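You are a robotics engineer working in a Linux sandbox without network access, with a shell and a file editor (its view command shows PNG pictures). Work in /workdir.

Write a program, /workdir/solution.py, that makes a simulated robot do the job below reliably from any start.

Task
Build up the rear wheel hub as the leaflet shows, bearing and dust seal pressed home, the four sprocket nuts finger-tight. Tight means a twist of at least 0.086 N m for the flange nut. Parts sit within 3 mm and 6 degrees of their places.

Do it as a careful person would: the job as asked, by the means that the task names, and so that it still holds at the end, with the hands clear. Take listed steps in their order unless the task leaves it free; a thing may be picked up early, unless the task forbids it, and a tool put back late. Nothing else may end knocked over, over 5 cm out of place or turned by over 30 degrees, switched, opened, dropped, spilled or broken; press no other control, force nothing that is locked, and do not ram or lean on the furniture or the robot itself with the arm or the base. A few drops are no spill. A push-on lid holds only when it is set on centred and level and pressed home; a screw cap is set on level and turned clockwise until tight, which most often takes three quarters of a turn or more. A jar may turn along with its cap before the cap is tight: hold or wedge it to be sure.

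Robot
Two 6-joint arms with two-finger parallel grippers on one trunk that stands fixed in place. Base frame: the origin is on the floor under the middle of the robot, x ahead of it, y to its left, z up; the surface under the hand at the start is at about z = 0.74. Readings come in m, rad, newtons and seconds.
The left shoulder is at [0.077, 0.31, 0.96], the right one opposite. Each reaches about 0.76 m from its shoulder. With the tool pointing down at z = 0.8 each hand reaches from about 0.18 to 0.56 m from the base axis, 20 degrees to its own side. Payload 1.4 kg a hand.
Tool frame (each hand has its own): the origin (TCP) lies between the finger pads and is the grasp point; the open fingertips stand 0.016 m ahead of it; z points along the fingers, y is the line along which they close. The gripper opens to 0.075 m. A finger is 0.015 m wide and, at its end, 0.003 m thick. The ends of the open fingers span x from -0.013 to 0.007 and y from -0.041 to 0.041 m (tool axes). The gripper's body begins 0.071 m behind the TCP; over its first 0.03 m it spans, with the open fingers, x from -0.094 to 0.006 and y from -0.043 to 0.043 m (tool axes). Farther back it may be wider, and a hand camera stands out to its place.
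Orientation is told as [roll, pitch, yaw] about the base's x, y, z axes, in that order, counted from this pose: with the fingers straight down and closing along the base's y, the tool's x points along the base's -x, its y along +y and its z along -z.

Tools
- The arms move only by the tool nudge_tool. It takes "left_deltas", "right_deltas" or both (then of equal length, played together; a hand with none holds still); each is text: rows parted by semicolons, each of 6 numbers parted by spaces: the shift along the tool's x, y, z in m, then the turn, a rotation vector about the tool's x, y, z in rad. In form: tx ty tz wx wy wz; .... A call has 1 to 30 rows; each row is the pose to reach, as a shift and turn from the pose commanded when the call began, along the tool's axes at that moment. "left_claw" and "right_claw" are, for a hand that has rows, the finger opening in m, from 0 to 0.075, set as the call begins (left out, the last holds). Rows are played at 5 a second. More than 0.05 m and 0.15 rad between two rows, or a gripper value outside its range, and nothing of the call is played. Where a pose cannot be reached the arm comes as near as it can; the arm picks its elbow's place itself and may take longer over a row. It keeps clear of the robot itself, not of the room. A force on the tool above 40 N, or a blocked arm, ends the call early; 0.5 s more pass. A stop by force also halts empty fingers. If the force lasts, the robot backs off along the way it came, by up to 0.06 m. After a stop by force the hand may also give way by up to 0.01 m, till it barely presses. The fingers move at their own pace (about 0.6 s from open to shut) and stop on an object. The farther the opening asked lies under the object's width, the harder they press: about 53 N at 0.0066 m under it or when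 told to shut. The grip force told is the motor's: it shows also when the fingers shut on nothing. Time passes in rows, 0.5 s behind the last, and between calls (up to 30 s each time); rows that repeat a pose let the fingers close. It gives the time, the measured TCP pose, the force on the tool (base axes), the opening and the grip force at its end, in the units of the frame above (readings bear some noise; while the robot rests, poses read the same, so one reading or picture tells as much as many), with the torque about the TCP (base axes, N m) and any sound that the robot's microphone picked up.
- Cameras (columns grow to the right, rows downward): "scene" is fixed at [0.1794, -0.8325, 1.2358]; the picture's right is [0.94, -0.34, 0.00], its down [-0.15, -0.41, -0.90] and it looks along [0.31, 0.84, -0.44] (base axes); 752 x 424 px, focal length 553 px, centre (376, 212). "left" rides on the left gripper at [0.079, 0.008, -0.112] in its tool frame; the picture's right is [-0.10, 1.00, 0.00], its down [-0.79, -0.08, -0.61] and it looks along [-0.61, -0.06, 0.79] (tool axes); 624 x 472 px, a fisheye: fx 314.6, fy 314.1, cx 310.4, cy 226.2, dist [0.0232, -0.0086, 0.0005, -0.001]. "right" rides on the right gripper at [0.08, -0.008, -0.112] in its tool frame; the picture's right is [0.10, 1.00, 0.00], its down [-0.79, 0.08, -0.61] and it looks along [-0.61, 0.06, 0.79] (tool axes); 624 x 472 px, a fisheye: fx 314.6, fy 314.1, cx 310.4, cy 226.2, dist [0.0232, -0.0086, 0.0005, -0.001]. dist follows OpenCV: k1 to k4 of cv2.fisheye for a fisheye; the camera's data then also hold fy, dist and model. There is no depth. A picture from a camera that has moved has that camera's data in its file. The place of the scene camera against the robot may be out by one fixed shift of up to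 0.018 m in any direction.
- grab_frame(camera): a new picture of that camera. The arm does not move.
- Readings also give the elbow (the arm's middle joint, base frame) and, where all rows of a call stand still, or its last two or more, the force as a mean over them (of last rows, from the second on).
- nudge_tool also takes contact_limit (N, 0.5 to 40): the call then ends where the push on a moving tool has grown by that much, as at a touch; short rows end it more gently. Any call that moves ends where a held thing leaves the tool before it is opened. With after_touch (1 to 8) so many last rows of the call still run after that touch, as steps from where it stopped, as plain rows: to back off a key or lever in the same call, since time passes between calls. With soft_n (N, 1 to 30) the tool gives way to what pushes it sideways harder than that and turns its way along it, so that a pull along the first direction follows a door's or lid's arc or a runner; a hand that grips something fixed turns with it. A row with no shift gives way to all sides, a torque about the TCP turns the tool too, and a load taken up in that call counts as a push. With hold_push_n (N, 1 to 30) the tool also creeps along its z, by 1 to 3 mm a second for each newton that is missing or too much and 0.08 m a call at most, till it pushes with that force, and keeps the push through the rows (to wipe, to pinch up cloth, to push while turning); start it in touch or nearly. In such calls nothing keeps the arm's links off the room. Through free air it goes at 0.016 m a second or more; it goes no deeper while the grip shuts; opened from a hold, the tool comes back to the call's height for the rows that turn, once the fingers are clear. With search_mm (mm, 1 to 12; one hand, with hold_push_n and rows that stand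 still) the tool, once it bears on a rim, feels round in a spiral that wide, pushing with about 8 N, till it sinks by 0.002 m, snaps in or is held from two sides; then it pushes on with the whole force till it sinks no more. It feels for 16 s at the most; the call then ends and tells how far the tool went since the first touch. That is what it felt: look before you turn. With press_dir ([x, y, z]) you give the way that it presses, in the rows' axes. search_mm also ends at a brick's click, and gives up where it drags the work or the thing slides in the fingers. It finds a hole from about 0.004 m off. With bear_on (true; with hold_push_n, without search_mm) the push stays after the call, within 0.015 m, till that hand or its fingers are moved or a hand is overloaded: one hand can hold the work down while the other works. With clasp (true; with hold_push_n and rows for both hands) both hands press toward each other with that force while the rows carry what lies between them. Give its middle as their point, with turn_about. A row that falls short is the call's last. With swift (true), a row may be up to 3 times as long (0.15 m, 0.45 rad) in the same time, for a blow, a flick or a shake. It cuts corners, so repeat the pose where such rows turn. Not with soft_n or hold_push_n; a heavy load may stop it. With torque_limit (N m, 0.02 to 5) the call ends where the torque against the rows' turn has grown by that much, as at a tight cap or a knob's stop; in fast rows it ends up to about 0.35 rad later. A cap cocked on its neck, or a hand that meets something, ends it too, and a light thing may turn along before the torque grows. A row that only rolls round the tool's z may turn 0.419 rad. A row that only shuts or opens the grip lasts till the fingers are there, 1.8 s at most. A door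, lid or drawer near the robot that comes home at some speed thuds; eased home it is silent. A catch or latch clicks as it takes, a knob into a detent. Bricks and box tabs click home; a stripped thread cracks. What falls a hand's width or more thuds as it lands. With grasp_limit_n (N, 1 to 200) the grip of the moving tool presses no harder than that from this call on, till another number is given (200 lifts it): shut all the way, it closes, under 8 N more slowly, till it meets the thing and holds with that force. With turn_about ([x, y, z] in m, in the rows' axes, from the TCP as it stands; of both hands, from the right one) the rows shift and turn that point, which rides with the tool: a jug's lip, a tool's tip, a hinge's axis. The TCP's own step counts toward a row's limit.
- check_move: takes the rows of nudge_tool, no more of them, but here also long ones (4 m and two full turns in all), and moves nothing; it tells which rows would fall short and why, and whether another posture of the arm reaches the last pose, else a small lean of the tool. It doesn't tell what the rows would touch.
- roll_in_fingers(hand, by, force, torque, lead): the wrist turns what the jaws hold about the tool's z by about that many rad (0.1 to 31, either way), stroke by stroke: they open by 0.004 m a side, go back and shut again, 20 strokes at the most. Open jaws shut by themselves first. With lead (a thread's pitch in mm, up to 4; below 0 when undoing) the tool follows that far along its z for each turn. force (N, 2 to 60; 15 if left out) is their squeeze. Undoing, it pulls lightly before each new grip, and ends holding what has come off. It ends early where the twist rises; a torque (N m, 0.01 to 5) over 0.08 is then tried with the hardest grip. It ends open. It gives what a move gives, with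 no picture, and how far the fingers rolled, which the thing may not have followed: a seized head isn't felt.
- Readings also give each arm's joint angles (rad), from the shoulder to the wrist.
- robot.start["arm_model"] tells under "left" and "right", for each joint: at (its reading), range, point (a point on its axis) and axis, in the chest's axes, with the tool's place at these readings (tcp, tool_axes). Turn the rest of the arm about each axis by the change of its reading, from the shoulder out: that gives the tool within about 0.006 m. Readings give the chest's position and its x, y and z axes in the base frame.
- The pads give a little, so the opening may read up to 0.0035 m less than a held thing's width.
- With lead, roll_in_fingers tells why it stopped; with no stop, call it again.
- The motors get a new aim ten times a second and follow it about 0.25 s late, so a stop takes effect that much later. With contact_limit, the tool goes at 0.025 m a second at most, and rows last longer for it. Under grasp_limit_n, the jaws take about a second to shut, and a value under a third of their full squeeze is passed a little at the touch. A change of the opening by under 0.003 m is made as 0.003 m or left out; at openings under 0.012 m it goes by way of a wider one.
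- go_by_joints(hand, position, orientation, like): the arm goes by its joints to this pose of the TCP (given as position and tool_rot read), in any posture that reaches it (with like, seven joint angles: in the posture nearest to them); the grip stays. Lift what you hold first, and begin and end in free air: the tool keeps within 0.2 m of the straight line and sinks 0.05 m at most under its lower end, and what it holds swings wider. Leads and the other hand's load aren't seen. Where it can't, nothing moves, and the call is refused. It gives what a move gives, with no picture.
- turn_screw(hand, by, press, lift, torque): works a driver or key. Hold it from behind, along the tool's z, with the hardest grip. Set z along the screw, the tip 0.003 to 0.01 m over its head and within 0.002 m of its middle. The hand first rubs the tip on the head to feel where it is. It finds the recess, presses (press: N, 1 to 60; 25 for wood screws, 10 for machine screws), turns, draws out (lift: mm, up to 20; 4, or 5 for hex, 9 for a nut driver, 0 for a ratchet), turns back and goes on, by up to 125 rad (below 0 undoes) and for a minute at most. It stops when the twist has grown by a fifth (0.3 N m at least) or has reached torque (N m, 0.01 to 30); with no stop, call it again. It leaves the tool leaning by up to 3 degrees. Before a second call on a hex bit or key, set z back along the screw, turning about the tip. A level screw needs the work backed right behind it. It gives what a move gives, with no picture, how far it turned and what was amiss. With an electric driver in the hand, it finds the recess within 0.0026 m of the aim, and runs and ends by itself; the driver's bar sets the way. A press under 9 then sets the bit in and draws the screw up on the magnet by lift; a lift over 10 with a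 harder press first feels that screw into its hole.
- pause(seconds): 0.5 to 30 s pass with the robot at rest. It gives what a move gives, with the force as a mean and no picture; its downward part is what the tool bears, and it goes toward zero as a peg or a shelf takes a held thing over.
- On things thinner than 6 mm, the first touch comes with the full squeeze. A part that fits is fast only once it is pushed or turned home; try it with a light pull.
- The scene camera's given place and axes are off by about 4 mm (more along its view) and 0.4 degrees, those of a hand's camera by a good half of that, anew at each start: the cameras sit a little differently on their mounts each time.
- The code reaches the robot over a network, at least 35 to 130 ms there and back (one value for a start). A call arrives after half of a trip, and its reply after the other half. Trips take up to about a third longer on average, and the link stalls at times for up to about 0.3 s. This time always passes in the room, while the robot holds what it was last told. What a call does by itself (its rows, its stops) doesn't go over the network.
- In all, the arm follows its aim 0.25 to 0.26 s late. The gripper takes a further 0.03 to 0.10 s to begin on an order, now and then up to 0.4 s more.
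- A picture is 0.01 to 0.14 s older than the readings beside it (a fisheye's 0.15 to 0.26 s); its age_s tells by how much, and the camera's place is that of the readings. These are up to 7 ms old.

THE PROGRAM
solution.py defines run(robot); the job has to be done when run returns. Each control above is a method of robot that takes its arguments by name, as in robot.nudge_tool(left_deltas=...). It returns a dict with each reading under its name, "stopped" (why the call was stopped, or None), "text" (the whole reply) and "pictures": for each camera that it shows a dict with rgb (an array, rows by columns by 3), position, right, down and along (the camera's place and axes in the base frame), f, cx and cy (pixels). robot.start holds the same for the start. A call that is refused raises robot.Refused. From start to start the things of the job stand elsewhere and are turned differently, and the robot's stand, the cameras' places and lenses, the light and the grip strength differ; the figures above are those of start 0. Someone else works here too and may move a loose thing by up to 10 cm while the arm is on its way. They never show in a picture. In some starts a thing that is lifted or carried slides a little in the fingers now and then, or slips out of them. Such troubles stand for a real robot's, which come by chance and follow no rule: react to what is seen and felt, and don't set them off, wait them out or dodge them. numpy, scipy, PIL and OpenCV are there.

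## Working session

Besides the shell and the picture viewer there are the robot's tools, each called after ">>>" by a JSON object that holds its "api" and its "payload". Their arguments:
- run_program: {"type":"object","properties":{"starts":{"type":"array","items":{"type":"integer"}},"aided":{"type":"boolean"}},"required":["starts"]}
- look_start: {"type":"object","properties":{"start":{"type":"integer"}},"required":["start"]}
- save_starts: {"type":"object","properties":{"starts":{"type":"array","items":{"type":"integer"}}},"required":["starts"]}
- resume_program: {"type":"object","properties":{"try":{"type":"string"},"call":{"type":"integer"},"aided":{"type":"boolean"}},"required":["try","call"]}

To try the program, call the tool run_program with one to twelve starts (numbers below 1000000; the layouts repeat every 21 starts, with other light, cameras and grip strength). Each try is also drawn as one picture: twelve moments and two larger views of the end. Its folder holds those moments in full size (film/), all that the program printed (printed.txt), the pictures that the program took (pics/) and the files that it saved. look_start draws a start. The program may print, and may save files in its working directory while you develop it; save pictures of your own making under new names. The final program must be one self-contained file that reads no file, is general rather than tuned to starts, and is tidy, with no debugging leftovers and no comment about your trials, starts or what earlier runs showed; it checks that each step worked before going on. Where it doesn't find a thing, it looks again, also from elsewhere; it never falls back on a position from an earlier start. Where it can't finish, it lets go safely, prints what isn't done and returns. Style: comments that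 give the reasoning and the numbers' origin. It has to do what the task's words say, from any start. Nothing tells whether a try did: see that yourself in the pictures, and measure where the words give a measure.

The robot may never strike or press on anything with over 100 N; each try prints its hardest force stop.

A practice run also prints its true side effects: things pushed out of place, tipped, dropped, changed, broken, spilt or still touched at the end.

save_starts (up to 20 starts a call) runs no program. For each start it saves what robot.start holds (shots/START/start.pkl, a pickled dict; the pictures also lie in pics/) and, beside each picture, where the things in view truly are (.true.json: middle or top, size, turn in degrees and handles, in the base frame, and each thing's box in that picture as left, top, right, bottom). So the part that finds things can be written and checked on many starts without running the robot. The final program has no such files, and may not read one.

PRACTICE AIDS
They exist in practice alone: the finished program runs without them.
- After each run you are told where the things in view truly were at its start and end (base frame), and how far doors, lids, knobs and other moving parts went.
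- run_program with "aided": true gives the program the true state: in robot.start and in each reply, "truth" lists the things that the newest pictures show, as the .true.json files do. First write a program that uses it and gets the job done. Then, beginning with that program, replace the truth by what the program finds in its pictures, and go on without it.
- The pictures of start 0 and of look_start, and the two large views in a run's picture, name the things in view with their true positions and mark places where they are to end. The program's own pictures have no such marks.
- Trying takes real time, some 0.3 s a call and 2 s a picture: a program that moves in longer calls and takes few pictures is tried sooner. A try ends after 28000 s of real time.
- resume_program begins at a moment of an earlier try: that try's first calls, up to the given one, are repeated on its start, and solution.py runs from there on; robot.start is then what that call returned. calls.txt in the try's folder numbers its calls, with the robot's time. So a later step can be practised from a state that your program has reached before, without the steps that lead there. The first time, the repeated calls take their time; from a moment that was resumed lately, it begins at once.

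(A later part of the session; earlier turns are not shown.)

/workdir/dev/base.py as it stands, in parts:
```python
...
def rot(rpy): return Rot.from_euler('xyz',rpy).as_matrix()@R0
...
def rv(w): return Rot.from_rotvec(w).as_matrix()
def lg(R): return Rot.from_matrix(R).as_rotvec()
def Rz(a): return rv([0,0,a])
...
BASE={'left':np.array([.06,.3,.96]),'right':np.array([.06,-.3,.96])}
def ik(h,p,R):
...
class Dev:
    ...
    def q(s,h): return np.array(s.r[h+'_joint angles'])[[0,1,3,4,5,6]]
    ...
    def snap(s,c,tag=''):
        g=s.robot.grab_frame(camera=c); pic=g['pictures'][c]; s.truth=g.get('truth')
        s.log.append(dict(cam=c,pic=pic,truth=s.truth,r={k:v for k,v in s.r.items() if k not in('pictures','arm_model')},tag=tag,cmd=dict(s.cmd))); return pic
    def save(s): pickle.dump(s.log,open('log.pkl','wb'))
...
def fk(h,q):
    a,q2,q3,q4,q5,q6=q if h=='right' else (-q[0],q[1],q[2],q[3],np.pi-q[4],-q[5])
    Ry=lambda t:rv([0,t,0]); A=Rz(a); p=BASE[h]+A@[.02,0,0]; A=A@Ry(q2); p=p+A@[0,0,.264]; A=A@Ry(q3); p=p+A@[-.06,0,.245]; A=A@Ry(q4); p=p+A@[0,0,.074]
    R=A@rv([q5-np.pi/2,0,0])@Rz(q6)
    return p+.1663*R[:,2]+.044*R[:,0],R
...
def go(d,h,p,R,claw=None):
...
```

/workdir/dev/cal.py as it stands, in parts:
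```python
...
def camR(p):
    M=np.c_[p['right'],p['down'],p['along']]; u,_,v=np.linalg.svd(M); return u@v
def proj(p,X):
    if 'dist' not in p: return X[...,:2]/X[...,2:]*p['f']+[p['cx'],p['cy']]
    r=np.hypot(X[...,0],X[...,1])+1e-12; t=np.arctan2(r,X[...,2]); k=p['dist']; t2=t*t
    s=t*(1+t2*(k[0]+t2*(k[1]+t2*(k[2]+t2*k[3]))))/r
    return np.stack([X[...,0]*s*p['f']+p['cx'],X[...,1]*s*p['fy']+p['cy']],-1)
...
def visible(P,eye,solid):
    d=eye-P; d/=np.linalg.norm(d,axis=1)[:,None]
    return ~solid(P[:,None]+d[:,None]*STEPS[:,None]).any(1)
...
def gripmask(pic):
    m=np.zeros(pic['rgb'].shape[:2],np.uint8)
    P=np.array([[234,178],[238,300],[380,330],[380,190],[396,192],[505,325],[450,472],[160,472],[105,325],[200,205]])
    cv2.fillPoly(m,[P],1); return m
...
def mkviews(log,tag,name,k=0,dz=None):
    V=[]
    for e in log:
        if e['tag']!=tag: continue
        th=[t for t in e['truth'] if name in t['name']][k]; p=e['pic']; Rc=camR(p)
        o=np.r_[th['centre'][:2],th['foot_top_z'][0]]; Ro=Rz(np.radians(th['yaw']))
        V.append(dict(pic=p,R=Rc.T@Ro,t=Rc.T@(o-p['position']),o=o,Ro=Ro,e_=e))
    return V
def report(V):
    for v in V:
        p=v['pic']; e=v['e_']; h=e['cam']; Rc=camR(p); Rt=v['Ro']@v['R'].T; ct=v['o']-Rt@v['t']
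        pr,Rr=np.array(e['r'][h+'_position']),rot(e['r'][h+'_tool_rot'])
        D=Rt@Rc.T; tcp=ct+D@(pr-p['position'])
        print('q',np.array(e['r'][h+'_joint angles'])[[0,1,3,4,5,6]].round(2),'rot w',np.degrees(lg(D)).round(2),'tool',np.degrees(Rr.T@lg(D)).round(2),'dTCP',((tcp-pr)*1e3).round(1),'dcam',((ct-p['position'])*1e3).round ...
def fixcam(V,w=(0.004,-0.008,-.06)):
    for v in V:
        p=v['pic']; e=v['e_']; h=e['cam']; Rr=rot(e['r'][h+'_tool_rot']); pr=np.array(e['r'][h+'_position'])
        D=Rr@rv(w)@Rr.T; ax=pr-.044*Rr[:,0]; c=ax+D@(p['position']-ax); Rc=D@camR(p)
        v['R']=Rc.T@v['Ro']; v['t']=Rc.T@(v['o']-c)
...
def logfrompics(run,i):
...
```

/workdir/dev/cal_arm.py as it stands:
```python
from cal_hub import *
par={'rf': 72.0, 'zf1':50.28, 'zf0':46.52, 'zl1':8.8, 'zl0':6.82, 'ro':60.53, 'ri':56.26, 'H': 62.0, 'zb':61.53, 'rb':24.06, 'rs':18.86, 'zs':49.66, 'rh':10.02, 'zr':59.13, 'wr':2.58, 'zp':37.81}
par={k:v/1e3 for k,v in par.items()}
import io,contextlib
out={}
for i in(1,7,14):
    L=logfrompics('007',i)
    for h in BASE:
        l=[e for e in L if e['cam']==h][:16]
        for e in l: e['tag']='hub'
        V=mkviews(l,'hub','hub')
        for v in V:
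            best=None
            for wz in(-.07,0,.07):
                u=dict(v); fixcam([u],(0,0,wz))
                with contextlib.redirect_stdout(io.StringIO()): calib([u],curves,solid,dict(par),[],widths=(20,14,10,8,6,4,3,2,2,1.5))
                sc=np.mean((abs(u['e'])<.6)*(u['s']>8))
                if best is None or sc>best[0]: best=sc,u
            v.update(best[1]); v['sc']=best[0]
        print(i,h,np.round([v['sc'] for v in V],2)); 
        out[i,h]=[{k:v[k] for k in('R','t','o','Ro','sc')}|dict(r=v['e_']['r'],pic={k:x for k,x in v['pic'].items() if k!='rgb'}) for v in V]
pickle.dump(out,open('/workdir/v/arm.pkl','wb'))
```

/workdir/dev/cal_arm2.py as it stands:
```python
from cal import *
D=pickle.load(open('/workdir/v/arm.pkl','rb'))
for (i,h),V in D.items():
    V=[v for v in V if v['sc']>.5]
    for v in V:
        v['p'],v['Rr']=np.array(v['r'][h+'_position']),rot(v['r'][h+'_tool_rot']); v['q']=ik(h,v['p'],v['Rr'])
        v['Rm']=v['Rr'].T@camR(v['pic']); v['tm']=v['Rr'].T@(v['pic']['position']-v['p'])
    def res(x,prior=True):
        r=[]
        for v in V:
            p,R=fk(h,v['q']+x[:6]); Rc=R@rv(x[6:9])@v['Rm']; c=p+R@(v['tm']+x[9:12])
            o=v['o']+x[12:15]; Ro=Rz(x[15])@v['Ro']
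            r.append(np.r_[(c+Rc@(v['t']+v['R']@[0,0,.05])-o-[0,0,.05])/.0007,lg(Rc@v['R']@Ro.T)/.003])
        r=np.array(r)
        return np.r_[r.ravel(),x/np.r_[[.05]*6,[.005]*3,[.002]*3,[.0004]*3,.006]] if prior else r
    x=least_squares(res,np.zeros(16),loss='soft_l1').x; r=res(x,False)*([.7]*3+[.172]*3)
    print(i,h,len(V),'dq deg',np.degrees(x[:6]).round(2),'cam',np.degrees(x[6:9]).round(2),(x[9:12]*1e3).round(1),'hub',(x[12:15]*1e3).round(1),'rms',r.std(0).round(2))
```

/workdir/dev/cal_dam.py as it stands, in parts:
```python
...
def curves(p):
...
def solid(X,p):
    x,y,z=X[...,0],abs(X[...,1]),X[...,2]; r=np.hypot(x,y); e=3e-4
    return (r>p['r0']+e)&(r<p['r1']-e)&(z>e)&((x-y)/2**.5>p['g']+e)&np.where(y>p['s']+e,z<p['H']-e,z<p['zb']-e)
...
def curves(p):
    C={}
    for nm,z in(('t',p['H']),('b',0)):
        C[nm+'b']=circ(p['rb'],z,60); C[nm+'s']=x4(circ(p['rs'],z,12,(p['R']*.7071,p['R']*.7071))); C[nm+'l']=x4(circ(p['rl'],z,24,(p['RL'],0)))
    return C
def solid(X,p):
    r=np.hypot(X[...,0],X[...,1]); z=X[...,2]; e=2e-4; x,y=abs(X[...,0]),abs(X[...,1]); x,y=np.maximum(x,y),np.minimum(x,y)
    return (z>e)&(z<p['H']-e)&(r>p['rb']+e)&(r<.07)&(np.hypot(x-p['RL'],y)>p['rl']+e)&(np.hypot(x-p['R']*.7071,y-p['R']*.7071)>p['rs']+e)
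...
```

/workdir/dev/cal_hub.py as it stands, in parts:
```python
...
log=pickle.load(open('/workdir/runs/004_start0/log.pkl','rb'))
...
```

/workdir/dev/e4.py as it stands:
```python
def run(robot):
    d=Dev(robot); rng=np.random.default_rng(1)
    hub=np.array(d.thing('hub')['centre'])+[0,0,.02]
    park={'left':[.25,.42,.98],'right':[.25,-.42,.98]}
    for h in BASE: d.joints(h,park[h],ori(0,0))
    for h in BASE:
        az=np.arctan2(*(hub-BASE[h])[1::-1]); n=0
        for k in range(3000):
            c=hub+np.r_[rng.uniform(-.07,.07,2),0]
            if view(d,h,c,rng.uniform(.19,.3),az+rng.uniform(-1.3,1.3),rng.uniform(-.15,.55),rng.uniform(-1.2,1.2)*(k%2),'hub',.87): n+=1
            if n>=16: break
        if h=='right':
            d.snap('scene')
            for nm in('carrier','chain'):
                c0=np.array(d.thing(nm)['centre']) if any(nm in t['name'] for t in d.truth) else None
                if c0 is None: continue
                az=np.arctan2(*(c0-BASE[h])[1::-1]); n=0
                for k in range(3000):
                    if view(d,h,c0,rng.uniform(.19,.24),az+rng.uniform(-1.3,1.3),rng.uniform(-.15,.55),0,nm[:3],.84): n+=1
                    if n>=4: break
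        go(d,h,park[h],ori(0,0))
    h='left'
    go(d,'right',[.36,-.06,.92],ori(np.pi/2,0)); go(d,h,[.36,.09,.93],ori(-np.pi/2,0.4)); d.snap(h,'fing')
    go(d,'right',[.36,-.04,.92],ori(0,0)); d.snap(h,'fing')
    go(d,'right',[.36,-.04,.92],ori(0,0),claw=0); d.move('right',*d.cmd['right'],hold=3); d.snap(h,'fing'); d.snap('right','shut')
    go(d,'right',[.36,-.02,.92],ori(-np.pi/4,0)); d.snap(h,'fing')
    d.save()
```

```bash
cd /workdir/dev; cat >> cal.py <<'EOF'
def coarse(v,P,T,solid,rad=60):
    p=v['pic']; g=cv2.GaussianBlur(p['rgb'].astype(np.float32),(0,0),1.6); gx=cv2.Sobel(g,-1,1,0)/8; gy=cv2.Sobel(g,-1,0,1)/8
    k=(gx**2+gy**2).argmax(2)[...,None]; gx=np.take_along_axis(gx,k,2)[...,0]; gy=np.take_along_axis(gy,k,2)[...,0]
    m=np.hypot(gx,gy)+1e-6; s=np.minimum(m/3,1)*(1-gripmask(p)); c2=np.pad(s*(gx*gx-gy*gy)/m**2,rad+200); s2=np.pad(s*2*gx*gy/m**2,rad+200)
    R,t=v['R'],v['t']; vis=visible(P,-R.T@t,solid); X=P[vis]@R.T+t; uv=proj(p,X); tt=proj(p,X+1e-4*T[vis]@R.T)-uv; a=2*np.arctan2(tt[:,0],-tt[:,1])
    S=np.zeros((2*rad+1,)*2,np.float32)
    for (x,y),b in zip(np.round(uv).astype(int)+200,a):
        if 0<=x<1024 and 0<=y<872: S+=np.cos(b)*c2[y:y+2*rad+1,x:x+2*rad+1]+np.sin(b)*s2[y:y+2*rad+1,x:x+2*rad+1]
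    y,x=np.unravel_index(S.argmax(),S.shape); c=X.mean(0); J=np.stack([(proj(p,c+1e-5*np.cross(e,c))-proj(p,c))/1e-5 for e in np.eye(3)],1)
    w=rv(np.linalg.pinv(J)@[x-rad,y-rad]); v['R']=w@R; v['t']=w@t
EOF
python3 - <<'EOF'
s=open('cal_arm.py').read()
s=s.replace("u=dict(v); fixcam([u],(0,0,wz))","u=dict(v); fixcam([u],(0,0,wz)); C=curves(par); coarse(u,np.vstack([c[0] for c in C.values()]),np.vstack([c[1] for c in C.values()]),lambda X:solid(X,par))").replace("(20,14,10,8,6,4,3,2,2,1.5)","(10,8,6,6,5,4,3,2,2,1.5)")
open('cal_arm.py','w').write(s)
EOF
sed -i "s/v\['sc'\]>.5/v['sc']>.68/" cal_arm2.py; python3 cal_arm.py; python3 cal_arm2.py
```

```text
1 left [0.86 0.8  0.74 0.75 0.8  0.73 0.78 0.81 0.78 0.8  0.77 0.79 0.77 0.78 0.72 0.78]
1 right [0.81 0.8  0.79 0.82 0.74 0.89 0.83 0.81 0.8  0.85 0.82 0.82 0.8  0.81 0.83 0.78]
7 left [0.8  0.87 0.86 0.88 0.85 0.83 0.82 0.86 0.82 0.87 0.73 0.85 0.84 0.85 0.83 0.76]
7 right [0.83 0.85 0.8  0.82 0.83 0.84 0.84 0.82 0.84 0.81 0.82 0.8  0.83 0.86 0.8  0.76]
14 left [0.82 0.89 0.82 0.8  0.81 0.77 0.77 0.8  0.79 0.86 0.72 0.83 0.79 0.85 0.78 0.76]
14 right [0.83 0.85 0.79 0.82 0.82 0.83 0.82 0.78 0.84 0.8  0.82 0.82 0.81 0.83 0.85 0.83]
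1 left 16 dq deg [ 0.25  1.4  -1.65  3.42  1.55 -2.6 ] cam [-0.06 -0.34 -0.02] [0.2 0.9 0.7] hub [-6.8  0.3 -0.1] rms [1.69 1.31 1.92 0.2  0.36 0.11]
1 right 16 dq deg [-0.83  2.84 -4.3   6.01  0.11 -1.47] cam [-0.16  0.19 -0.01] [-1.7  0.1  2.3] hub [-5.4 -0.4 -0.1] rms [3.58 1.68 3.3  0.25 0.58 0.13]
7 left 16 dq deg [-0.88  1.71 -1.02  2.94 -1.   -5.25] cam [ 0.06 -0.07  0.01] [ 1.2  0.4 -0.8] hub [-5.2  0.4 -0. ] rms [1.69 1.55 2.   0.2  0.26 0.13]
7 right 16 dq deg [-0.52  0.4  -0.34  1.59 -0.47 -1.72] cam [-0.09  0.3  -0.07] [-0.1  1.5 -2.4] hub [-2.4 -0.3 -0.1] rms [0.77 1.17 0.76 0.14 0.09 0.13]
14 left 16 dq deg [-0.1  -0.31  1.12 -2.38 -1.01 -2.33] cam [-0.32 -0.02  0.04] [ 1.9 -0.5 -4.3] hub [ 3.6 -0.4  0.1] rms [0.89 0.82 1.3  0.18 0.17 0.13]
14 right 16 dq deg [-0.31  0.66  0.04  3.4   0.17 -1.34] cam [ 0.01 -0.05  0.06] [-0.4 -2.6 -4.2] hub [-12.9  -0.4  -0.1] rms [1.15 1.46 0.97 0.19 0.19 0.15]
```

```bash
cd /workdir/dev; cat > cal_arm3.py <<'EOF'
from cal import *
D=pickle.load(open('/workdir/v/arm.pkl','rb'))
for key in[(1,'right')]:
    V=D[key]
    for v in V: v['e_']=dict(cam=key[1],r=v['r'])
    report(V)
def chain(h,q):
    a,q2,q3,q4,q5,q6=q if h=='right' else (-q[0],q[1],q[2],q[3],np.pi-q[4],-q[5])
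    return np.array([0,np.sin(q2),np.sin(q2+q3-.24),np.sin(q2+q3+q4),np.cos(q5),0])
models={'off':[],'off+z':['z'],'off+z+sag':['z','sag'],'off+z+gain':['z','gain'],'off+z+tool':['z','tool'],'off+z+tool+sag':['z','tool','sag'],'off+z+tool+gain':['z','tool','gain'],'off+z+tool+base':['z','tool','base']}
for (i,h),V in D.items():
    for v in V:
        v['p'],v['Rr']=np.array(v['r'][h+'_position']),rot(v['r'][h+'_tool_rot']); v['q']=ik(h,v['p'],v['Rr'])
        v['Rm']=v['Rr'].T@camR(v['pic']); v['tm']=v['Rr'].T@(v['pic']['position']-v['p'])
    q0=np.mean([v['q'] for v in V],0)
    for nm,M in models.items():
        sg=np.r_[[.05]*6,[.005]*3,[.02 if 'tool' in M else .002]*3,[.02 if 'z' in M else .0004]*3,.006,[.03 if 'sag' in M else 1e-6]*6,[.03 if 'gain' in M else 1e-6]*6,[.03 if 'base' in M else 1e-6]*2]
        def res(x,prior=True):
            r=[]; u=x; x=x*sg
            for v in V:
                c=chain(h,v['q']); t4=c[3]; t3=c[2]+.4*t4; t2=c[1]*1.5+t3
                p,R=fk(h,v['q']+x[:6]+x[16:22]*[0,t2,t3,t4,c[4],0]+x[22:28]*(v['q']-q0)); B=rv([x[28],x[29],0]); p=BASE[h]+B@(p-BASE[h]); R=B@R
                Rc=R@rv(x[6:9])@v['Rm']; c=p+R@(v['tm']+x[9:12])
                o=v['o']+x[12:15]; Ro=Rz(x[15])@v['Ro']
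                r.append(np.r_[(c+Rc@(v['t']+v['R']@[0,0,.05])-o-[0,0,.05])/.0007,lg(Rc@v['R']@Ro.T)/.003])
            r=np.array(r)
            return np.r_[r.ravel(),u] if prior else r
        u=least_squares(res,np.zeros(30)).x; r=res(u,False)*([.7]*3+[.172]*3); x=u*sg
        print(i,h,nm.ljust(16),'rms',r.std(0).round(2),'dq',np.degrees(x[:6]).round(1),'t',(x[9:12]*1e3).round(1),'hub',(x[12:15]*1e3).round(1),np.degrees(x[16:22]+x[22:28]).round(1) if len(M)>1 else '')
EOF
python3 cal_arm3.py | cut -c1-200 | head -42
```

```text
q [ 0.67  0.82  1.01  1.22  1.46 -1.92] rot w [-3.01  3.27  0.47] tool [-4.28 -1.26  0.01] dTCP [  0.8 -10.2  -6.6] dcam [ 7.2 -4.1 -8.5]
q [0.63 0.96 0.7  1.3  1.55 0.03] rot w [-2.73  3.61  0.81] tool [ 0.09  4.53 -0.73] dTCP [  0.8 -10.4  -5.5] dcam [ 7.8 -6.8  2. ]
q [ 0.73  0.84  1.01  1.12  1.53 -1.31] rot w [-3.51  3.4   0.45] tool [-4.67  1.48 -0.31] dTCP [  4.  -12.5  -7.6] dcam [11.  -5.7 -4.8]
q [ 0.29  1.    0.62  1.32  1.12 -1.11] rot w [-2.16  6.08  0.37] tool [-5.25  2.91  2.39] dTCP [-12.9  -7.8 -18.3] dcam [ -5.4  -5.5 -13.4]
q [0.67 1.06 0.67 0.98 1.85 0.53] rot w [-3.36  3.79  0.56] tool [ 2.39  4.04 -1.98] dTCP [  2.8 -15.2 -11.1] dcam [  7.2 -12.6  -2.2]
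q [ 0.46  0.31  1.7   0.8   1.26 -1.78] rot w [-2.41  3.49  0.62] tool [-4.22 -0.53  0.52] dTCP [ -1.1  -5.2 -10.2] dcam [ 5.2 -1.  -9. ]
q [ 0.68  0.77  1.08  0.84  1.52 -0.1 ] rot w [-3.31  3.35  0.56] tool [-0.3   4.71 -0.45] dTCP [  4.9 -12.4  -9.7] dcam [ 9.9 -9.1 -0. ]
q [0.63 0.91 0.96 0.81 1.31 0.13] rot w [-3.11  3.23  0.73] tool [0.81 4.46 0.26] dTCP [  3.7 -10.7 -10.3] dcam [ 8.6 -8.1 -0.9]
q [0.57 0.97 0.75 1.31 1.55 0.78] rot w [-2.35  3.77  0.82] tool [ 3.02  3.28 -0.72] dTCP [  0.9 -10.2  -5.8] dcam [ 8.  -6.9 -0.3]
q [ 0.49  0.9   0.77  1.32  1.14 -1.22] rot w [-2.24  3.4   0.59] tool [-3.61  1.62  1.12] dTCP [-1.3 -7.1 -6.2] dcam [ 3.9 -4.2 -3.5]
q [0.69 0.79 0.98 1.09 1.74 0.6 ] rot w [-3.1   3.71  0.51] tool [ 2.55  3.93 -1.29] dTCP [  4.2 -12.8  -7.7] dcam [ 9.8 -9.2  0.1]
q [0.7  0.82 0.94 1.11 1.64 0.24] rot w [-3.24  3.41  0.46] tool [ 1.24  4.48 -0.84] dTCP [  4.7 -13.   -6.5] dcam [10.5 -8.6  1.8]
q [ 0.67  1.03  0.66  1.09  1.49 -0.21] rot w [-3.7   4.12  0.66] tool [-1.11  5.46 -0.31] dTCP [ -0.5 -15.1 -13.9] dcam [  6.4 -10.6  -3.5]
q [ 0.78  0.8   1.14  0.7   1.64 -0.51] rot w [-3.34  2.64  0.5 ] tool [-1.85  3.74 -0.96] dTCP [  9.4 -10.6  -7. ] dcam [13.7 -6.8  1.5]
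q [0.54 0.74 1.06 1.11 1.63 1.22] rot w [-2.56  3.99  0.79] tool [ 4.38  1.66 -1.09] dTCP [ 1.3 -9.2 -7.6] dcam [ 7.6 -6.  -3.3]
q [0.67 0.93 0.75 1.2  1.62 0.94] rot w [-3.07  3.57  0.53] tool [ 3.8   2.72 -0.8 ] dTCP [  3.7 -13.8  -7.5] dcam [ 9.6 -9.7 -1.5]
1 left off              rms [1.86 1.58 1.9  0.2  0.37 0.11] dq [-0.2  2.2 -3.   3.9  1.5 -2.8] t [-0.2  0.6  1. ] hub [-2.2  1.2 -0.6] 
1 left off+z            rms [1.65 1.17 1.89 0.2  0.36 0.11] dq [ 0.3  1.4 -1.6  3.5  1.5 -2.7] t [1.2 0.7 2.6] hub [-7.9  0.2 -2.3] 
1 left off+z+sag        rms [1.66 1.07 1.84 0.2  0.35 0.12] dq [ 0.3 -0.2  0.1  3.7  1.5 -2.6] t [1.  0.9 0.2] hub [-9.8  1.3  3.4] [-0.   0.4 -1.1  0.2  0.4 -0. ]
1 left off+z+gain       rms [1.64 1.02 1.8  0.2  0.35 0.12] dq [ 0.3  0.8 -2.2  4.6  1.5 -2.7] t [ 0.9  1.  -0.3] hub [-9.8  1.5  7.6] [-0.2  1.1  0.6  0.2  0.3 -0.1]
1 left off+z+tool       rms [1.66 1.15 1.88 0.2  0.36 0.11] dq [ 0.3  1.4 -1.5  3.4  1.5 -2.6] t [1.4 0.8 3.6] hub [-7.8  0.  -3.8] [-0.  0. -0. -0.  0. -0.]
1 left off+z+tool+sag   rms [1.66 1.07 1.84 0.2  0.35 0.12] dq [ 0.3 -0.2  0.1  3.7  1.5 -2.6] t [1.  1.  0.5] hub [-9.8  1.3  3.1] [-0.   0.4 -1.1  0.2  0.4 -0. ]
1 left off+z+tool+gain  rms [1.64 1.02 1.8  0.2  0.35 0.12] dq [ 0.3  0.8 -2.2  4.6  1.5 -2.6] t [ 0.9  1.2 -0.5] hub [-9.8  1.5  7.9] [-0.2  1.1  0.6  0.2  0.3 -0.1]
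1 left off+z+tool+base  rms [1.65 1.01 1.71 0.24 0.35 0.11] dq [ 0.3  2.5 -1.5  3.1  1.1 -2.6] t [1.1 0.9 2.8] hub [-7.2 -0.8 -4.5] [-0.  0. -0.  0.  0. -0.]
1 right off              rms [3.1  1.87 3.13 0.36 0.56 0.15] dq [-1.   3.6 -5.8  6.9  0.4 -1.9] t [-2.  -0.   4.2] hub [-1.7 -1.3 -0.1] 
1 right off+z            rms [2.75 1.61 3.23 0.32 0.56 0.14] dq [-1.2  1.3 -6.3  9.7  0.3 -1.8] t [-1.7  0.3  0.3] hub [-8.4 -7.8 22.9] 
1 right off+z+sag        rms [2.34 1.54 2.89 0.26 0.54 0.16] dq [-1.1 -5.3  0.7 11.5  0.4 -1.7] t [-1.5  0.3 -0.6] hub [-18.4 -13.3  45.7] [-0.   1.6 -5.8  3.1  0.6 -0. ]
1 right off+z+gain       rms [2.23 1.77 2.77 0.24 0.53 0.19] dq [-1.1 -1.3 -3.5  9.7  0.4 -1.7] t [-2.   0.3 -2.7] hub [-15.7 -12.1  34.8] [-1.2  0.7 -1.  -0.5 -1.  -0. ]
1 right off+z+tool       rms [2.75 1.62 3.23 0.32 0.56 0.14] dq [-1.2  1.3 -6.3  9.7  0.3 -1.9] t [-1.8  0.3  0.4] hub [-8.4 -7.8 22.9] [-0.  0. -0.  0.  0.  0.]
1 right off+z+tool+sag   rms [2.34 1.54 2.9  0.26 0.54 0.16] dq [-1.1 -5.4  0.6 11.6  0.4 -1.7] t [-1.6  0.4 -1.2] hub [-18.6 -13.3  46.9] [-0.   1.6 -5.8  3.   0.5 -0. ]
1 right off+z+tool+gain  rms [2.21 1.78 2.78 0.24 0.52 0.2 ] dq [-1.1 -1.3 -3.8  9.9  0.4 -1.7] t [-2.3  0.3 -4.8] hub [-16.  -12.2  37.9] [-1.2  0.8 -0.9 -0.4 -0.8 -0.1]
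1 right off+z+tool+base  rms [2.33 1.7  2.31 0.37 0.45 0.33] dq [-1.5  4.1 -4.6  6.9  2.3 -2.5] t [-1.2  0.7  3.1] hub [-1.9 -9.5  4.5] [-0.  0. -0.  0. -0. -0.]
7 left off              rms [1.67 1.74 1.94 0.2  0.28 0.14] dq [-1.2  2.3 -2.3  3.6 -1.1 -5.2] t [ 1.2 -0.3  0.4] hub [-1.8  1.2 -0.2] 
7 left off+z            rms [1.39 1.24 1.88 0.21 0.27 0.13] dq [-0.6  0.3 -1.3  4.7 -1.1 -5.1] t [ 1.8  0.4 -2.1] hub [-11.2   1.9  12.9] 
7 left off+z+sag        rms [1.33 1.14 1.82 0.22 0.26 0.13] dq [-0.5 -1.1  0.3  4.7 -1.1 -5. ] t [ 1.9  0.5 -0.8] hub [-12.7   3.   14.2] [-0.   0.5 -1.2  1.4 -0.4 -0. ]
7 left off+z+gain       rms [1.44 1.11 1.79 0.22 0.26 0.13] dq [-0.6 -0.2 -0.6  4.6 -1.1 -5.1] t [ 1.7  0.5 -2.2] hub [-12.5   3.1  14.3] [-0.1 -0.1 -0.6 -0.7 -0.4 -0. ]
7 left off+z+tool       rms [1.38 1.24 1.89 0.21 0.26 0.13] dq [-0.6  0.3 -1.3  4.8 -1.1 -5.1] t [ 1.7  0.4 -2.9] hub [-11.4   2.2  14.2] [-0.  0. -0.  0.  0. -0.]
7 left off+z+tool+sag   rms [1.33 1.14 1.83 0.22 0.26 0.13] dq [-0.5 -1.2  0.4  4.7 -1.1 -5. ] t [ 1.9  0.6 -1.4] hub [-12.8   3.1  15. ] [-0.   0.5 -1.2  1.4 -0.4 -0. ]
7 left off+z+tool+gain  rms [1.43 1.1  1.8  0.22 0.26 0.14] dq [-0.6 -0.2 -0.6  4.6 -1.1 -5.1] t [ 1.4  0.6 -3.9] hub [-12.5   3.3  16.1] [-0.2 -0.1 -0.6 -0.6 -0.3 -0. ]
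7 left off+z+tool+base  rms [1.4  1.08 1.35 0.23 0.27 0.13] dq [-0.7  1.1 -1.4  4.5 -1.8 -5. ] t [ 1.7  0.9 -2.6] hub [-10.6   1.3  12.3] [-0.  0. -0.  0. -0. -0.]
7 right off              rms [0.78 1.22 0.76 0.15 0.09 0.13] dq [-0.7  0.6 -0.4  1.5 -0.5 -1.7] t [-0.5  1.7 -3. ] hub [-1.1 -0.7 -0.3] 
7 right off+z            rms [0.66 0.87 0.75 0.14 0.1  0.13] dq [-0.1  0.2  1.   0.5 -0.5 -1.5] t [ 0.6  2.3 -1.4] hub [-6.9  1.8 -5.8] 
```

```bash
cd /workdir; python3 - <<'EOF'
s=open('dev/e4.py').read()
s=s.replace("'hub',.87): n+=1","'hub0',.87):\n                n+=1; d.r=robot.pause(seconds=1); d.snap(h,'hub')")
a=s.index("        if h=='right':"); b=s.index("        go(d,h,park[h]")
s=s[:a]+s[b:]
s=s.replace("    h='left'\n","    h='left'; d.save()\n").replace("[.36,.09,.93]","[.36,.14,.92]").replace("[.36,-.04,.92]","[.36,-.0,.92]").replace("[.36,-.02,.92]","[.36,0,.92]")
open('dev/e4.py','w').write(s)
EOF
cat dev/base.py dev/e4.py > solution.py
```

```text
(no output)
```

>>> {"api": "run_program", "payload": {"starts": [1,7,9], "aided": true}}

```text
start 1: the program ran to its end; ended at 162 s after 143 calls; force stops 0; side effects: none; picture: runs/008_start1/film.png
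truly, at the start (base frame, m): rear wheel hub middle [0.521, 0.034, 0.771], turned -78.0 degrees; black distance tube middle [0.593, 0.425, 0.757], turned -112.0 degrees; rubber damper middle [0.681, 0.281, 0.751], turned 113.0 degrees; rubber damper middle [0.461, 0.378, 0.751], turned -100.0 degrees; rubber damper middle [0.574, 0.218, 0.751], turned -31.0 degrees; rubber damper middle [0.379, 0.303, 0.751], turned 126.0 degrees; sprocket carrier middle [0.553, -0.446, 0.761], turned -38.0 degrees; chain sprocket middle [0.572, -0.225, 0.752], turned -65.0 degrees; wheel bearing middle [0.345, -0.14, 0.746], turned 74.0 degrees; green dust seal middle [0.385, 0.142, 0.744], turned -129.0 degrees; flange nut middle [0.422, -0.252, 0.746], turned -15.0 degrees; flange nut middle [0.411, -0.344, 0.746], turned -28.0 degrees; flange nut middle [0.393, -0.145, 0.746], turned 106.0 degrees; flange nut middle [0.367, -0.293, 0.746], turned 66.0 degrees
truly, at the end (base frame, m): rear wheel hub middle [0.521, 0.034, 0.771], turned -78.0 degrees; black distance tube middle [0.593, 0.425, 0.757], turned -112.0 degrees; rubber damper middle [0.681, 0.281, 0.751], turned 113.0 degrees; rubber damper middle [0.461, 0.378, 0.751], turned -100.0 degrees; rubber damper middle [0.574, 0.218, 0.751], turned -31.0 degrees; rubber damper middle [0.379, 0.303, 0.751], turned 126.0 degrees; sprocket carrier middle [0.553, -0.446, 0.761], turned -38.0 degrees; chain sprocket middle [0.572, -0.225, 0.752], turned -65.0 degrees; silver axle collar middle [0.646, 0.121, 0.751], turned 52.0 degrees; wheel bearing middle [0.345, -0.14, 0.746], turned 74.0 degrees; green dust seal middle [0.385, 0.142, 0.744], turned -129.0 degrees; flange nut middle [0.422, -0.252, 0.746], turned -15.0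 degrees; flange nut middle [0.411, -0.344, 0.746], turned -28.0 degrees; flange nut middle [0.393, -0.145, 0.746], turned 106.0 degrees; flange nut middle [0.367, -0.293, 0.746], turned 66.0 degrees; rear hub leaflet middle [0.789, 0.025, 0.873], turned -90.0 degrees
joints t 0.9 p [0.2515 0.4209 0.9796] p-cmd mm [ 1.5  0.9 -0.4] rot [0.1 0.  0. ] F [4.5, 2.1, 3.5] T [0.01, 0.03, 0.05] w 0.0751 0.1  
joints t 2.2 p [ 0.2512 -0.4211  0.9796] p-cmd mm [ 1.2 -1.1 -0.4] rot [-0.4  0.2  0.1] F [2.3, 0.6, 1.2] T [0.01, 0.0, -0.01] w 0.0751 0.1  
move t 159.5 p [0.3588 0.0014 0.9211] p-cmd mm [-1.2  1.4  1.1] rot [ 0.3 -0.3  0.2] F [-1.0, 0.4, -1.0] T [0.01, 0.01, 0.02] w 0.0 36.1

start 7: the program ran to its end; ended at 162 s after 143 calls; force stops 0; side effects: none; picture: runs/008_start7/film.png
truly, at the start (base frame, m): rear wheel hub middle [0.456, 0.002, 0.771], turned -49.0 degrees; black distance tube middle [0.651, 0.215, 0.757], turned 11.0 degrees; rubber damper middle [0.426, 0.172, 0.751], turned -13.0 degrees; rubber damper middle [0.524, 0.166, 0.751], turned -96.0 degrees; rubber damper middle [0.413, 0.34, 0.751], turned -56.0 degrees; rubber damper middle [0.53, 0.293, 0.751], turned 18.0 degrees; sprocket carrier middle [0.419, -0.186, 0.761], turned -91.0 degrees; chain sprocket middle [0.601, -0.226, 0.752], turned -74.0 degrees; silver axle collar middle [0.341, 0.247, 0.751], turned 116.0 degrees; wheel bearing middle [0.344, 0.165, 0.746], turned 66.0 degrees; green dust seal middle [0.638, -0.009, 0.744], turned 171.0 degrees; flange nut middle [0.309, -0.195, 0.746], turned -132.0 degrees; flange nut middle [0.489, -0.392, 0.746], turned 112.0 degrees; flange nut middle [0.669, -0.371, 0.746], turned 69.0 degrees; flange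 nut middle [0.491, -0.345, 0.746], turned -158.0 degrees
truly, at the end (base frame, m): rear wheel hub middle [0.456, 0.002, 0.771], turned -49.0 degrees; black distance tube middle [0.651, 0.215, 0.757], turned 11.0 degrees; rubber damper middle [0.426, 0.172, 0.751], turned -13.0 degrees; rubber damper middle [0.524, 0.166, 0.751], turned -96.0 degrees; rubber damper middle [0.413, 0.34, 0.751], turned -56.0 degrees; rubber damper middle [0.53, 0.293, 0.751], turned 18.0 degrees; sprocket carrier middle [0.419, -0.186, 0.761], turned -91.0 degrees; chain sprocket middle [0.601, -0.226, 0.752], turned -74.0 degrees; silver axle collar middle [0.341, 0.247, 0.751], turned 116.0 degrees; wheel bearing middle [0.344, 0.165, 0.746], turned 66.0 degrees; green dust seal middle [0.638, -0.009, 0.744], turned 171.0 degrees; flange nut middle [0.309, -0.195, 0.746], turned -132.0 degrees; flange nut middle [0.489, -0.392, 0.746], turned 112.0 degrees; flange nut middle [0.669, -0.371, 0.746], turned 69.0 degrees; flange nut middle [0.491, -0.345, 0.746], turned -158.0 degrees; rear hub leaflet middle [0.789, -0.025, 0.873], turned -90.0 degrees
joints t 0.9 p [0.2512 0.4219 0.9803] p-cmd mm [1.2 1.9 0.3] rot [ 0.4  0.1 -0.1] F [2.5, 1.0, 0.2] T [0.04, 0.02, 0.01] w 0.0751 0.1  
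joints t 2.4 p [ 0.2505 -0.4226  0.9796] p-cmd mm [ 0.5 -2.6 -0.4] rot [-0.9  0.4  0. ] F [5.0, -0.4, 2.2] T [-0.03, 0.07, -0.04] w 0.0751 0.0  
move t 159.3 p [0.3602 0.0017 0.9208] p-cmd mm [0.2 1.7 0.8] rot [ 0.4 -0.2  0.2] F [-0.2, 0.7, 0.4] T [0.01, -0.02, -0.02] w 0.0 39.3

start 9: the program ran to its end; ended at 161 s after 143 calls; force stops 0; side effects: none; picture: runs/008_start9/film.png
truly, at the start (base frame, m): rear wheel hub middle [0.492, 0.044, 0.771], turned -77.0 degrees; black distance tube middle [0.5, 0.329, 0.757], turned -3.0 degrees; rubber damper middle [0.413, 0.34, 0.751], turned -30.0 degrees; rubber damper middle [0.511, 0.264, 0.751], turned 13.0 degrees; rubber damper middle [0.304, 0.1, 0.751], turned -17.0 degrees; rubber damper middle [0.589, 0.341, 0.751], turned -16.0 degrees; sprocket carrier middle [0.369, -0.232, 0.761], turned -2.0 degrees; chain sprocket middle [0.576, -0.163, 0.752], turned -71.0 degrees; silver axle collar middle [0.592, 0.162, 0.751], turned -18.0 degrees; wheel bearing middle [0.425, 0.22, 0.746], turned 38.0 degrees; green dust seal middle [0.632, 0.039, 0.744], turned 80.0 degrees; flange nut middle [0.352, -0.023, 0.746], turned 39.0 degrees; flange nut middle [0.493, -0.35, 0.746], turned 142.0 degrees; flange nut middle [0.393, -0.336, 0.746], turned -130.0 degrees; flange nut middle [0.413, -0.119, 0.746], turned -59.0 degrees
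truly, at the end (base frame, m): rear wheel hub middle [0.492, 0.044, 0.771], turned -77.0 degrees; black distance tube middle [0.5, 0.329, 0.757], turned -3.0 degrees; rubber damper middle [0.413, 0.34, 0.751], turned -30.0 degrees; rubber damper middle [0.511, 0.264, 0.751], turned 13.0 degrees; rubber damper middle [0.304, 0.1, 0.751], turned -17.0 degrees; rubber damper middle [0.589, 0.341, 0.751], turned -16.0 degrees; sprocket carrier middle [0.369, -0.232, 0.761], turned -2.0 degrees; chain sprocket middle [0.576, -0.163, 0.752], turned -71.0 degrees; silver axle collar middle [0.592, 0.162, 0.751], turned -18.0 degrees; wheel bearing middle [0.425, 0.22, 0.746], turned 38.0 degrees; green dust seal middle [0.632, 0.039, 0.744], turned 80.0 degrees; flange nut middle [0.352, -0.023, 0.746], turned 39.0 degrees; flange nut middle [0.493, -0.35, 0.746], turned 142.0 degrees; flange nut middle [0.393, -0.336, 0.746], turned -130.0 degrees; flange nut middle [0.413, -0.119, 0.746], turned -59.0 degrees; rear hub leaflet middle [0.791, 0.056, 0.873], turned -88.0 degrees
joints t 1.5 p [0.2502 0.422  0.9798] p-cmd mm [ 0.2  2.  -0.2] rot [ 0.5  0.2 -0. ] F [2.7, 2.1, 1.4] T [0.03, -0.02, 0.01] w 0.0751 0.1  
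joints t 2.9 p [ 0.2537 -0.4224  0.9796] p-cmd mm [ 3.7 -2.4 -0.4] rot [-0.9 -0.5 -0.3] F [1.5, 0.9, 1.6] T [-0.05, -0.02, -0.08] w 0.0751 0.0  
move t 158.3 p [0.36   0.0005 0.9198] p-cmd mm [-0.   0.5 -0.2] rot [-0.   0.1  0.2] F [-0.2, -0.5, -0.3] T [-0.04, -0.02, -0.02] w 0.0 42.5
```

```bash
cd /workdir/dev; python3 - <<'EOF'
s=open('cal_arm.py').read()
s=s.replace("(1,7,14)","(1,7,9)").replace("L=logfrompics('007',i)","L=pickle.load(open(f'/workdir/runs/008_start{i}/log.pkl','rb'))").replace("if e['cam']==h][:16]","if e['cam']==h and e['tag'][:3]=='hub']")
open('cal_arm.py','w').write(s)
EOF
python3 cal_arm.py >/dev/null; python3 - <<'EOF'
from cal import *
D=pickle.load(open('/workdir/v/arm.pkl','rb'))
V=D[1,'right']
for v in V: v['e_']=dict(cam='right',r=v['r'])
report(V[:16])
pickle.dump({k:v[1::2] for k,v in D.items()},open('/workdir/v/arm2.pkl','wb'))
EOF
sed -i 's/arm.pkl/arm2.pkl/; s/for key in\[(1,.right.)\]/for key in[]/' cal_arm3.py; python3 cal_arm3.py | grep -e 'off+z ' -e 'z+sag' -e base | cut -c1-190
```

```text
q [ 0.68  0.82  1.02  1.21  1.46 -1.92] rot w [-3.12  3.24  0.46] tool [-4.36 -1.2  -0.  ] dTCP [  1.9 -11.4  -7.2] dcam [ 8.2 -5.1 -8.9]
q [ 0.68  0.82  1.02  1.21  1.46 -1.92] rot w [-3.12  3.23  0.46] tool [-4.35 -1.19 -0.01] dTCP [  1.9 -11.5  -7.2] dcam [ 8.2 -5.1 -8.9]
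q [0.63 0.96 0.69 1.3  1.56 0.04] rot w [-2.83  3.77  0.85] tool [ 0.08  4.73 -0.78] dTCP [  0.7 -10.8  -5.6] dcam [ 8.1 -7.   2.3]
q [0.63 0.96 0.69 1.3  1.56 0.03] rot w [-2.79  3.73  0.79] tool [ 0.08  4.67 -0.72] dTCP [  0.7 -10.9  -5.5] dcam [ 8.  -7.   2.2]
q [ 0.74  0.84  1.    1.12  1.53 -1.31] rot w [-3.46  3.43  0.46] tool [-4.67  1.42 -0.32] dTCP [  3.8 -12.4  -7.8] dcam [10.8 -5.7 -5.1]
q [ 0.74  0.84  1.    1.12  1.53 -1.31] rot w [-3.47  3.43  0.47] tool [-4.68  1.42 -0.33] dTCP [  3.8 -12.4  -7.8] dcam [10.8 -5.7 -5.1]
q [ 0.29  0.98  0.64  1.3   1.12 -1.11] rot w [-2.14  5.62  0.4 ] tool [-4.87  2.83  2.16] dTCP [-11.3  -7.  -16. ] dcam [ -4.2  -4.7 -11.1]
q [ 0.29  0.99  0.62  1.31  1.12 -1.11] rot w [-1.56  3.67  0.43] tool [-3.24  2.    1.24] dTCP [-6.2 -5.6 -7.6] dcam [-1.3 -4.  -3.9]
q [0.67 1.05 0.69 0.97 1.85 0.54] rot w [-3.33  3.8   0.57] tool [ 2.4   4.02 -1.99] dTCP [  2.9 -15.  -11.3] dcam [  7.2 -12.5  -2.4]
q [0.67 1.06 0.69 0.97 1.85 0.54] rot w [-3.31  3.79  0.56] tool [ 2.37  4.02 -1.97] dTCP [  2.9 -14.9 -11.2] dcam [  7.2 -12.4  -2.3]
q [ 0.46  0.31  1.7   0.8   1.27 -1.78] rot w [-2.42  3.49  0.53] tool [-4.22 -0.47  0.58] dTCP [ -1.2  -5.4 -10.2] dcam [ 5.  -1.2 -9. ]
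q [ 0.46  0.31  1.7   0.8   1.27 -1.78] rot w [-2.42  3.5   0.56] tool [-4.22 -0.49  0.56] dTCP [ -1.1  -5.5 -10.2] dcam [ 5.1 -1.3 -9. ]
q [ 0.68  0.76  1.09  0.83  1.52 -0.1 ] rot w [-3.3   3.39  0.56] tool [-0.33  4.73 -0.45] dTCP [  5.  -12.5  -9.8] dcam [ 9.9 -9.3 -0. ]
q [ 0.68  0.76  1.09  0.83  1.52 -0.1 ] rot w [-3.3   3.36  0.55] tool [-0.31  4.71 -0.46] dTCP [  5.  -12.5  -9.8] dcam [ 9.9 -9.3 -0.1]
q [0.64 0.92 0.94 0.82 1.31 0.14] rot w [-2.97  3.16  0.52] tool [0.83 4.26 0.46] dTCP [  4.6 -11.7 -10.9] dcam [ 9.2 -9.  -1.9]
q [0.63 0.92 0.94 0.82 1.31 0.14] rot w [-3.1   3.31  0.71] tool [0.81 4.51 0.34] dTCP [  3.6 -10.9 -10. ] dcam [ 8.6 -8.2 -0.6]
1 left off+z            rms [0.48 1.01 1.14 0.15 0.1  0.11] dq [ 0.6  0.4 -0.9  3.7  1.5 -2.3] t [0.8 0.9 0.5] hub [-11.9  -0.7   3.6] 
1 left off+z+sag        rms [0.46 0.95 1.09 0.15 0.12 0.11] dq [ 0.6 -0.5 -0.3  3.8  1.5 -2.3] t [ 0.7  1.  -0. ] hub [-12.9   0.    6.1] [-0.   0.3 -0.3  0.1  0.  -0. ]
1 left off+z+tool+base  rms [0.53 0.87 0.43 0.14 0.12 0.11] dq [ 0.6  1.2 -0.8  3.4  0.9 -2.2] t [0.7 1.2 0.7] hub [-11.4  -1.5   1.9] [-0.  0. -0. -0. -0. -0.]
1 right off+z            rms [1.01 0.96 0.5  0.1  0.12 0.13] dq [-1.1  0.6 -1.2  5.2  0.  -1.8] t [-0.7  0.6  2.5] hub [-9.8 -6.6  3.6] 
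1 right off+z+sag        rms [0.81 0.7  0.32 0.12 0.12 0.13] dq [-1.1 -1.3 -0.7  6.   0.1 -1.7] t [-0.8  0.6  2.4] hub [-12.4  -7.8  11.5] [-0.   0.5 -0.6  1.1 -0.  -0. ]
1 right off+z+tool+base  rms [0.98 0.86 0.49 0.12 0.13 0.13] dq [-1.1  1.3 -1.2  5.1 -0.1 -1.7] t [-0.8  0.6  2.5] hub [-9.7 -6.   3.2] [-0.  0. -0. -0.  0.  0.]
7 left off+z            rms [0.72 1.   1.46 0.18 0.13 0.12] dq [-0.6  0.1 -0.1  3.7 -1.2 -5.1] t [ 2.   0.1 -2.2] hub [-11.9   2.    9.2] 
7 left off+z+sag        rms [0.7  0.97 1.45 0.19 0.12 0.12] dq [-0.6  0.3 -0.4  3.6 -1.2 -5. ] t [ 2.2  0.1 -0.3] hub [-11.8   1.7   7. ] [-0.  -0.   0.2  0.7 -0.3  0. ]
7 left off+z+tool+base  rms [0.61 0.73 0.32 0.17 0.13 0.11] dq [-0.7  0.7 -0.3  3.5 -2.  -5.1] t [ 2.   0.7 -2.1] hub [-11.2   1.5   7.8] [-0.  0.  0.  0.  0. -0.]
7 right off+z            rms [0.75 0.85 0.64 0.18 0.11 0.12] dq [ 0.   0.1  1.   0.6 -0.5 -1.4] t [ 0.6  2.3 -1.3] hub [-7.1  2.1 -5.2] 
7 right off+z+sag        rms [0.66 0.64 0.57 0.17 0.11 0.12] dq [ 0.  -1.5  1.4  0.8 -0.5 -1.4] t [ 0.4  2.4 -0.9] hub [-8.9  1.3 -2.1] [-0.   0.5 -0.1  0.7 -0.  -0. ]
7 right off+z+tool+base  rms [0.71 0.68 0.32 0.11 0.11 0.11] dq [-0.1  0.9  0.8  0.7 -1.  -1.5] t [ 0.2  2.1 -3.2] hub [-7.1  2.3 -2.2] [-0.  0. -0.  0.  0. -0.]
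9 left off+z            rms [0.92 0.73 0.78 0.19 0.14 0.12] dq [-0.2 -0.2 -0.7  5.  -1.3  3.1] t [-0.8 -0.  -1.1] hub [-17.5  -4.7  12.2] 
9 left off+z+sag        rms [0.84 0.71 0.77 0.19 0.16 0.12] dq [-0.2 -0.1 -0.7  4.8 -1.3  3.1] t [-0.7 -0.   0.3] hub [-17.4  -4.9  10.6] [-0.   0.  -0.   0.7 -0.2 -0. ]
9 left off+z+tool+base  rms [0.9  0.69 0.59 0.18 0.15 0.12] dq [-0.3  0.5 -0.8  4.9 -1.6  3.1] t [-1.   0.1 -1.8] hub [-17.   -5.3  12.1] [-0.  0.  0. -0. -0. -0.]
9 right off+z            rms [0.5  1.06 0.5  0.14 0.12 0.12] dq [-0.8  0.5 -0.3 -5.   0.6 -2. ] t [ 3.3  0.3 -1.3] hub [26.6 -6.2 -5.9] 
9 right off+z+sag        rms [0.48 0.95 0.42 0.13 0.1  0.13] dq [-0.7 -1.2  0.6 -4.4  0.7 -2. ] t [ 3.3  0.2 -1.4] hub [24.3 -7.3  0. ] [-0.   0.4 -0.8  0.6  0.  -0. ]
9 right off+z+tool+base  rms [0.4  0.83 0.47 0.12 0.11 0.09] dq [-0.8  1.  -0.5 -4.8  0.1 -1.8] t [ 3.3  0.1 -3.1] hub [25.8 -5.9 -2.7] [-0.  0. -0.  0. -0. -0.]
```

```bash
cd /workdir
python3 - <<'EOF'
import pickle,cv2,numpy as np
L=pickle.load(open('runs/008_start7/log.pkl','rb'))
ims=[(255*(e['pic']['rgb'][...,::-1]/255.)**.6).astype(np.uint8) for e in L if e['tag'] in('fing','shut')]
ims=[cv2.resize(i[:330,120:520],None,fx=1.5,fy=1.5,interpolation=cv2.INTER_CUBIC) for i in ims]; ims.append(ims[0]*0)
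cv2.imwrite('v/m.png',np.vstack([np.hstack(ims[:3]),np.hstack(ims[3:6])]))
EOF
```

```text
(no output)
```

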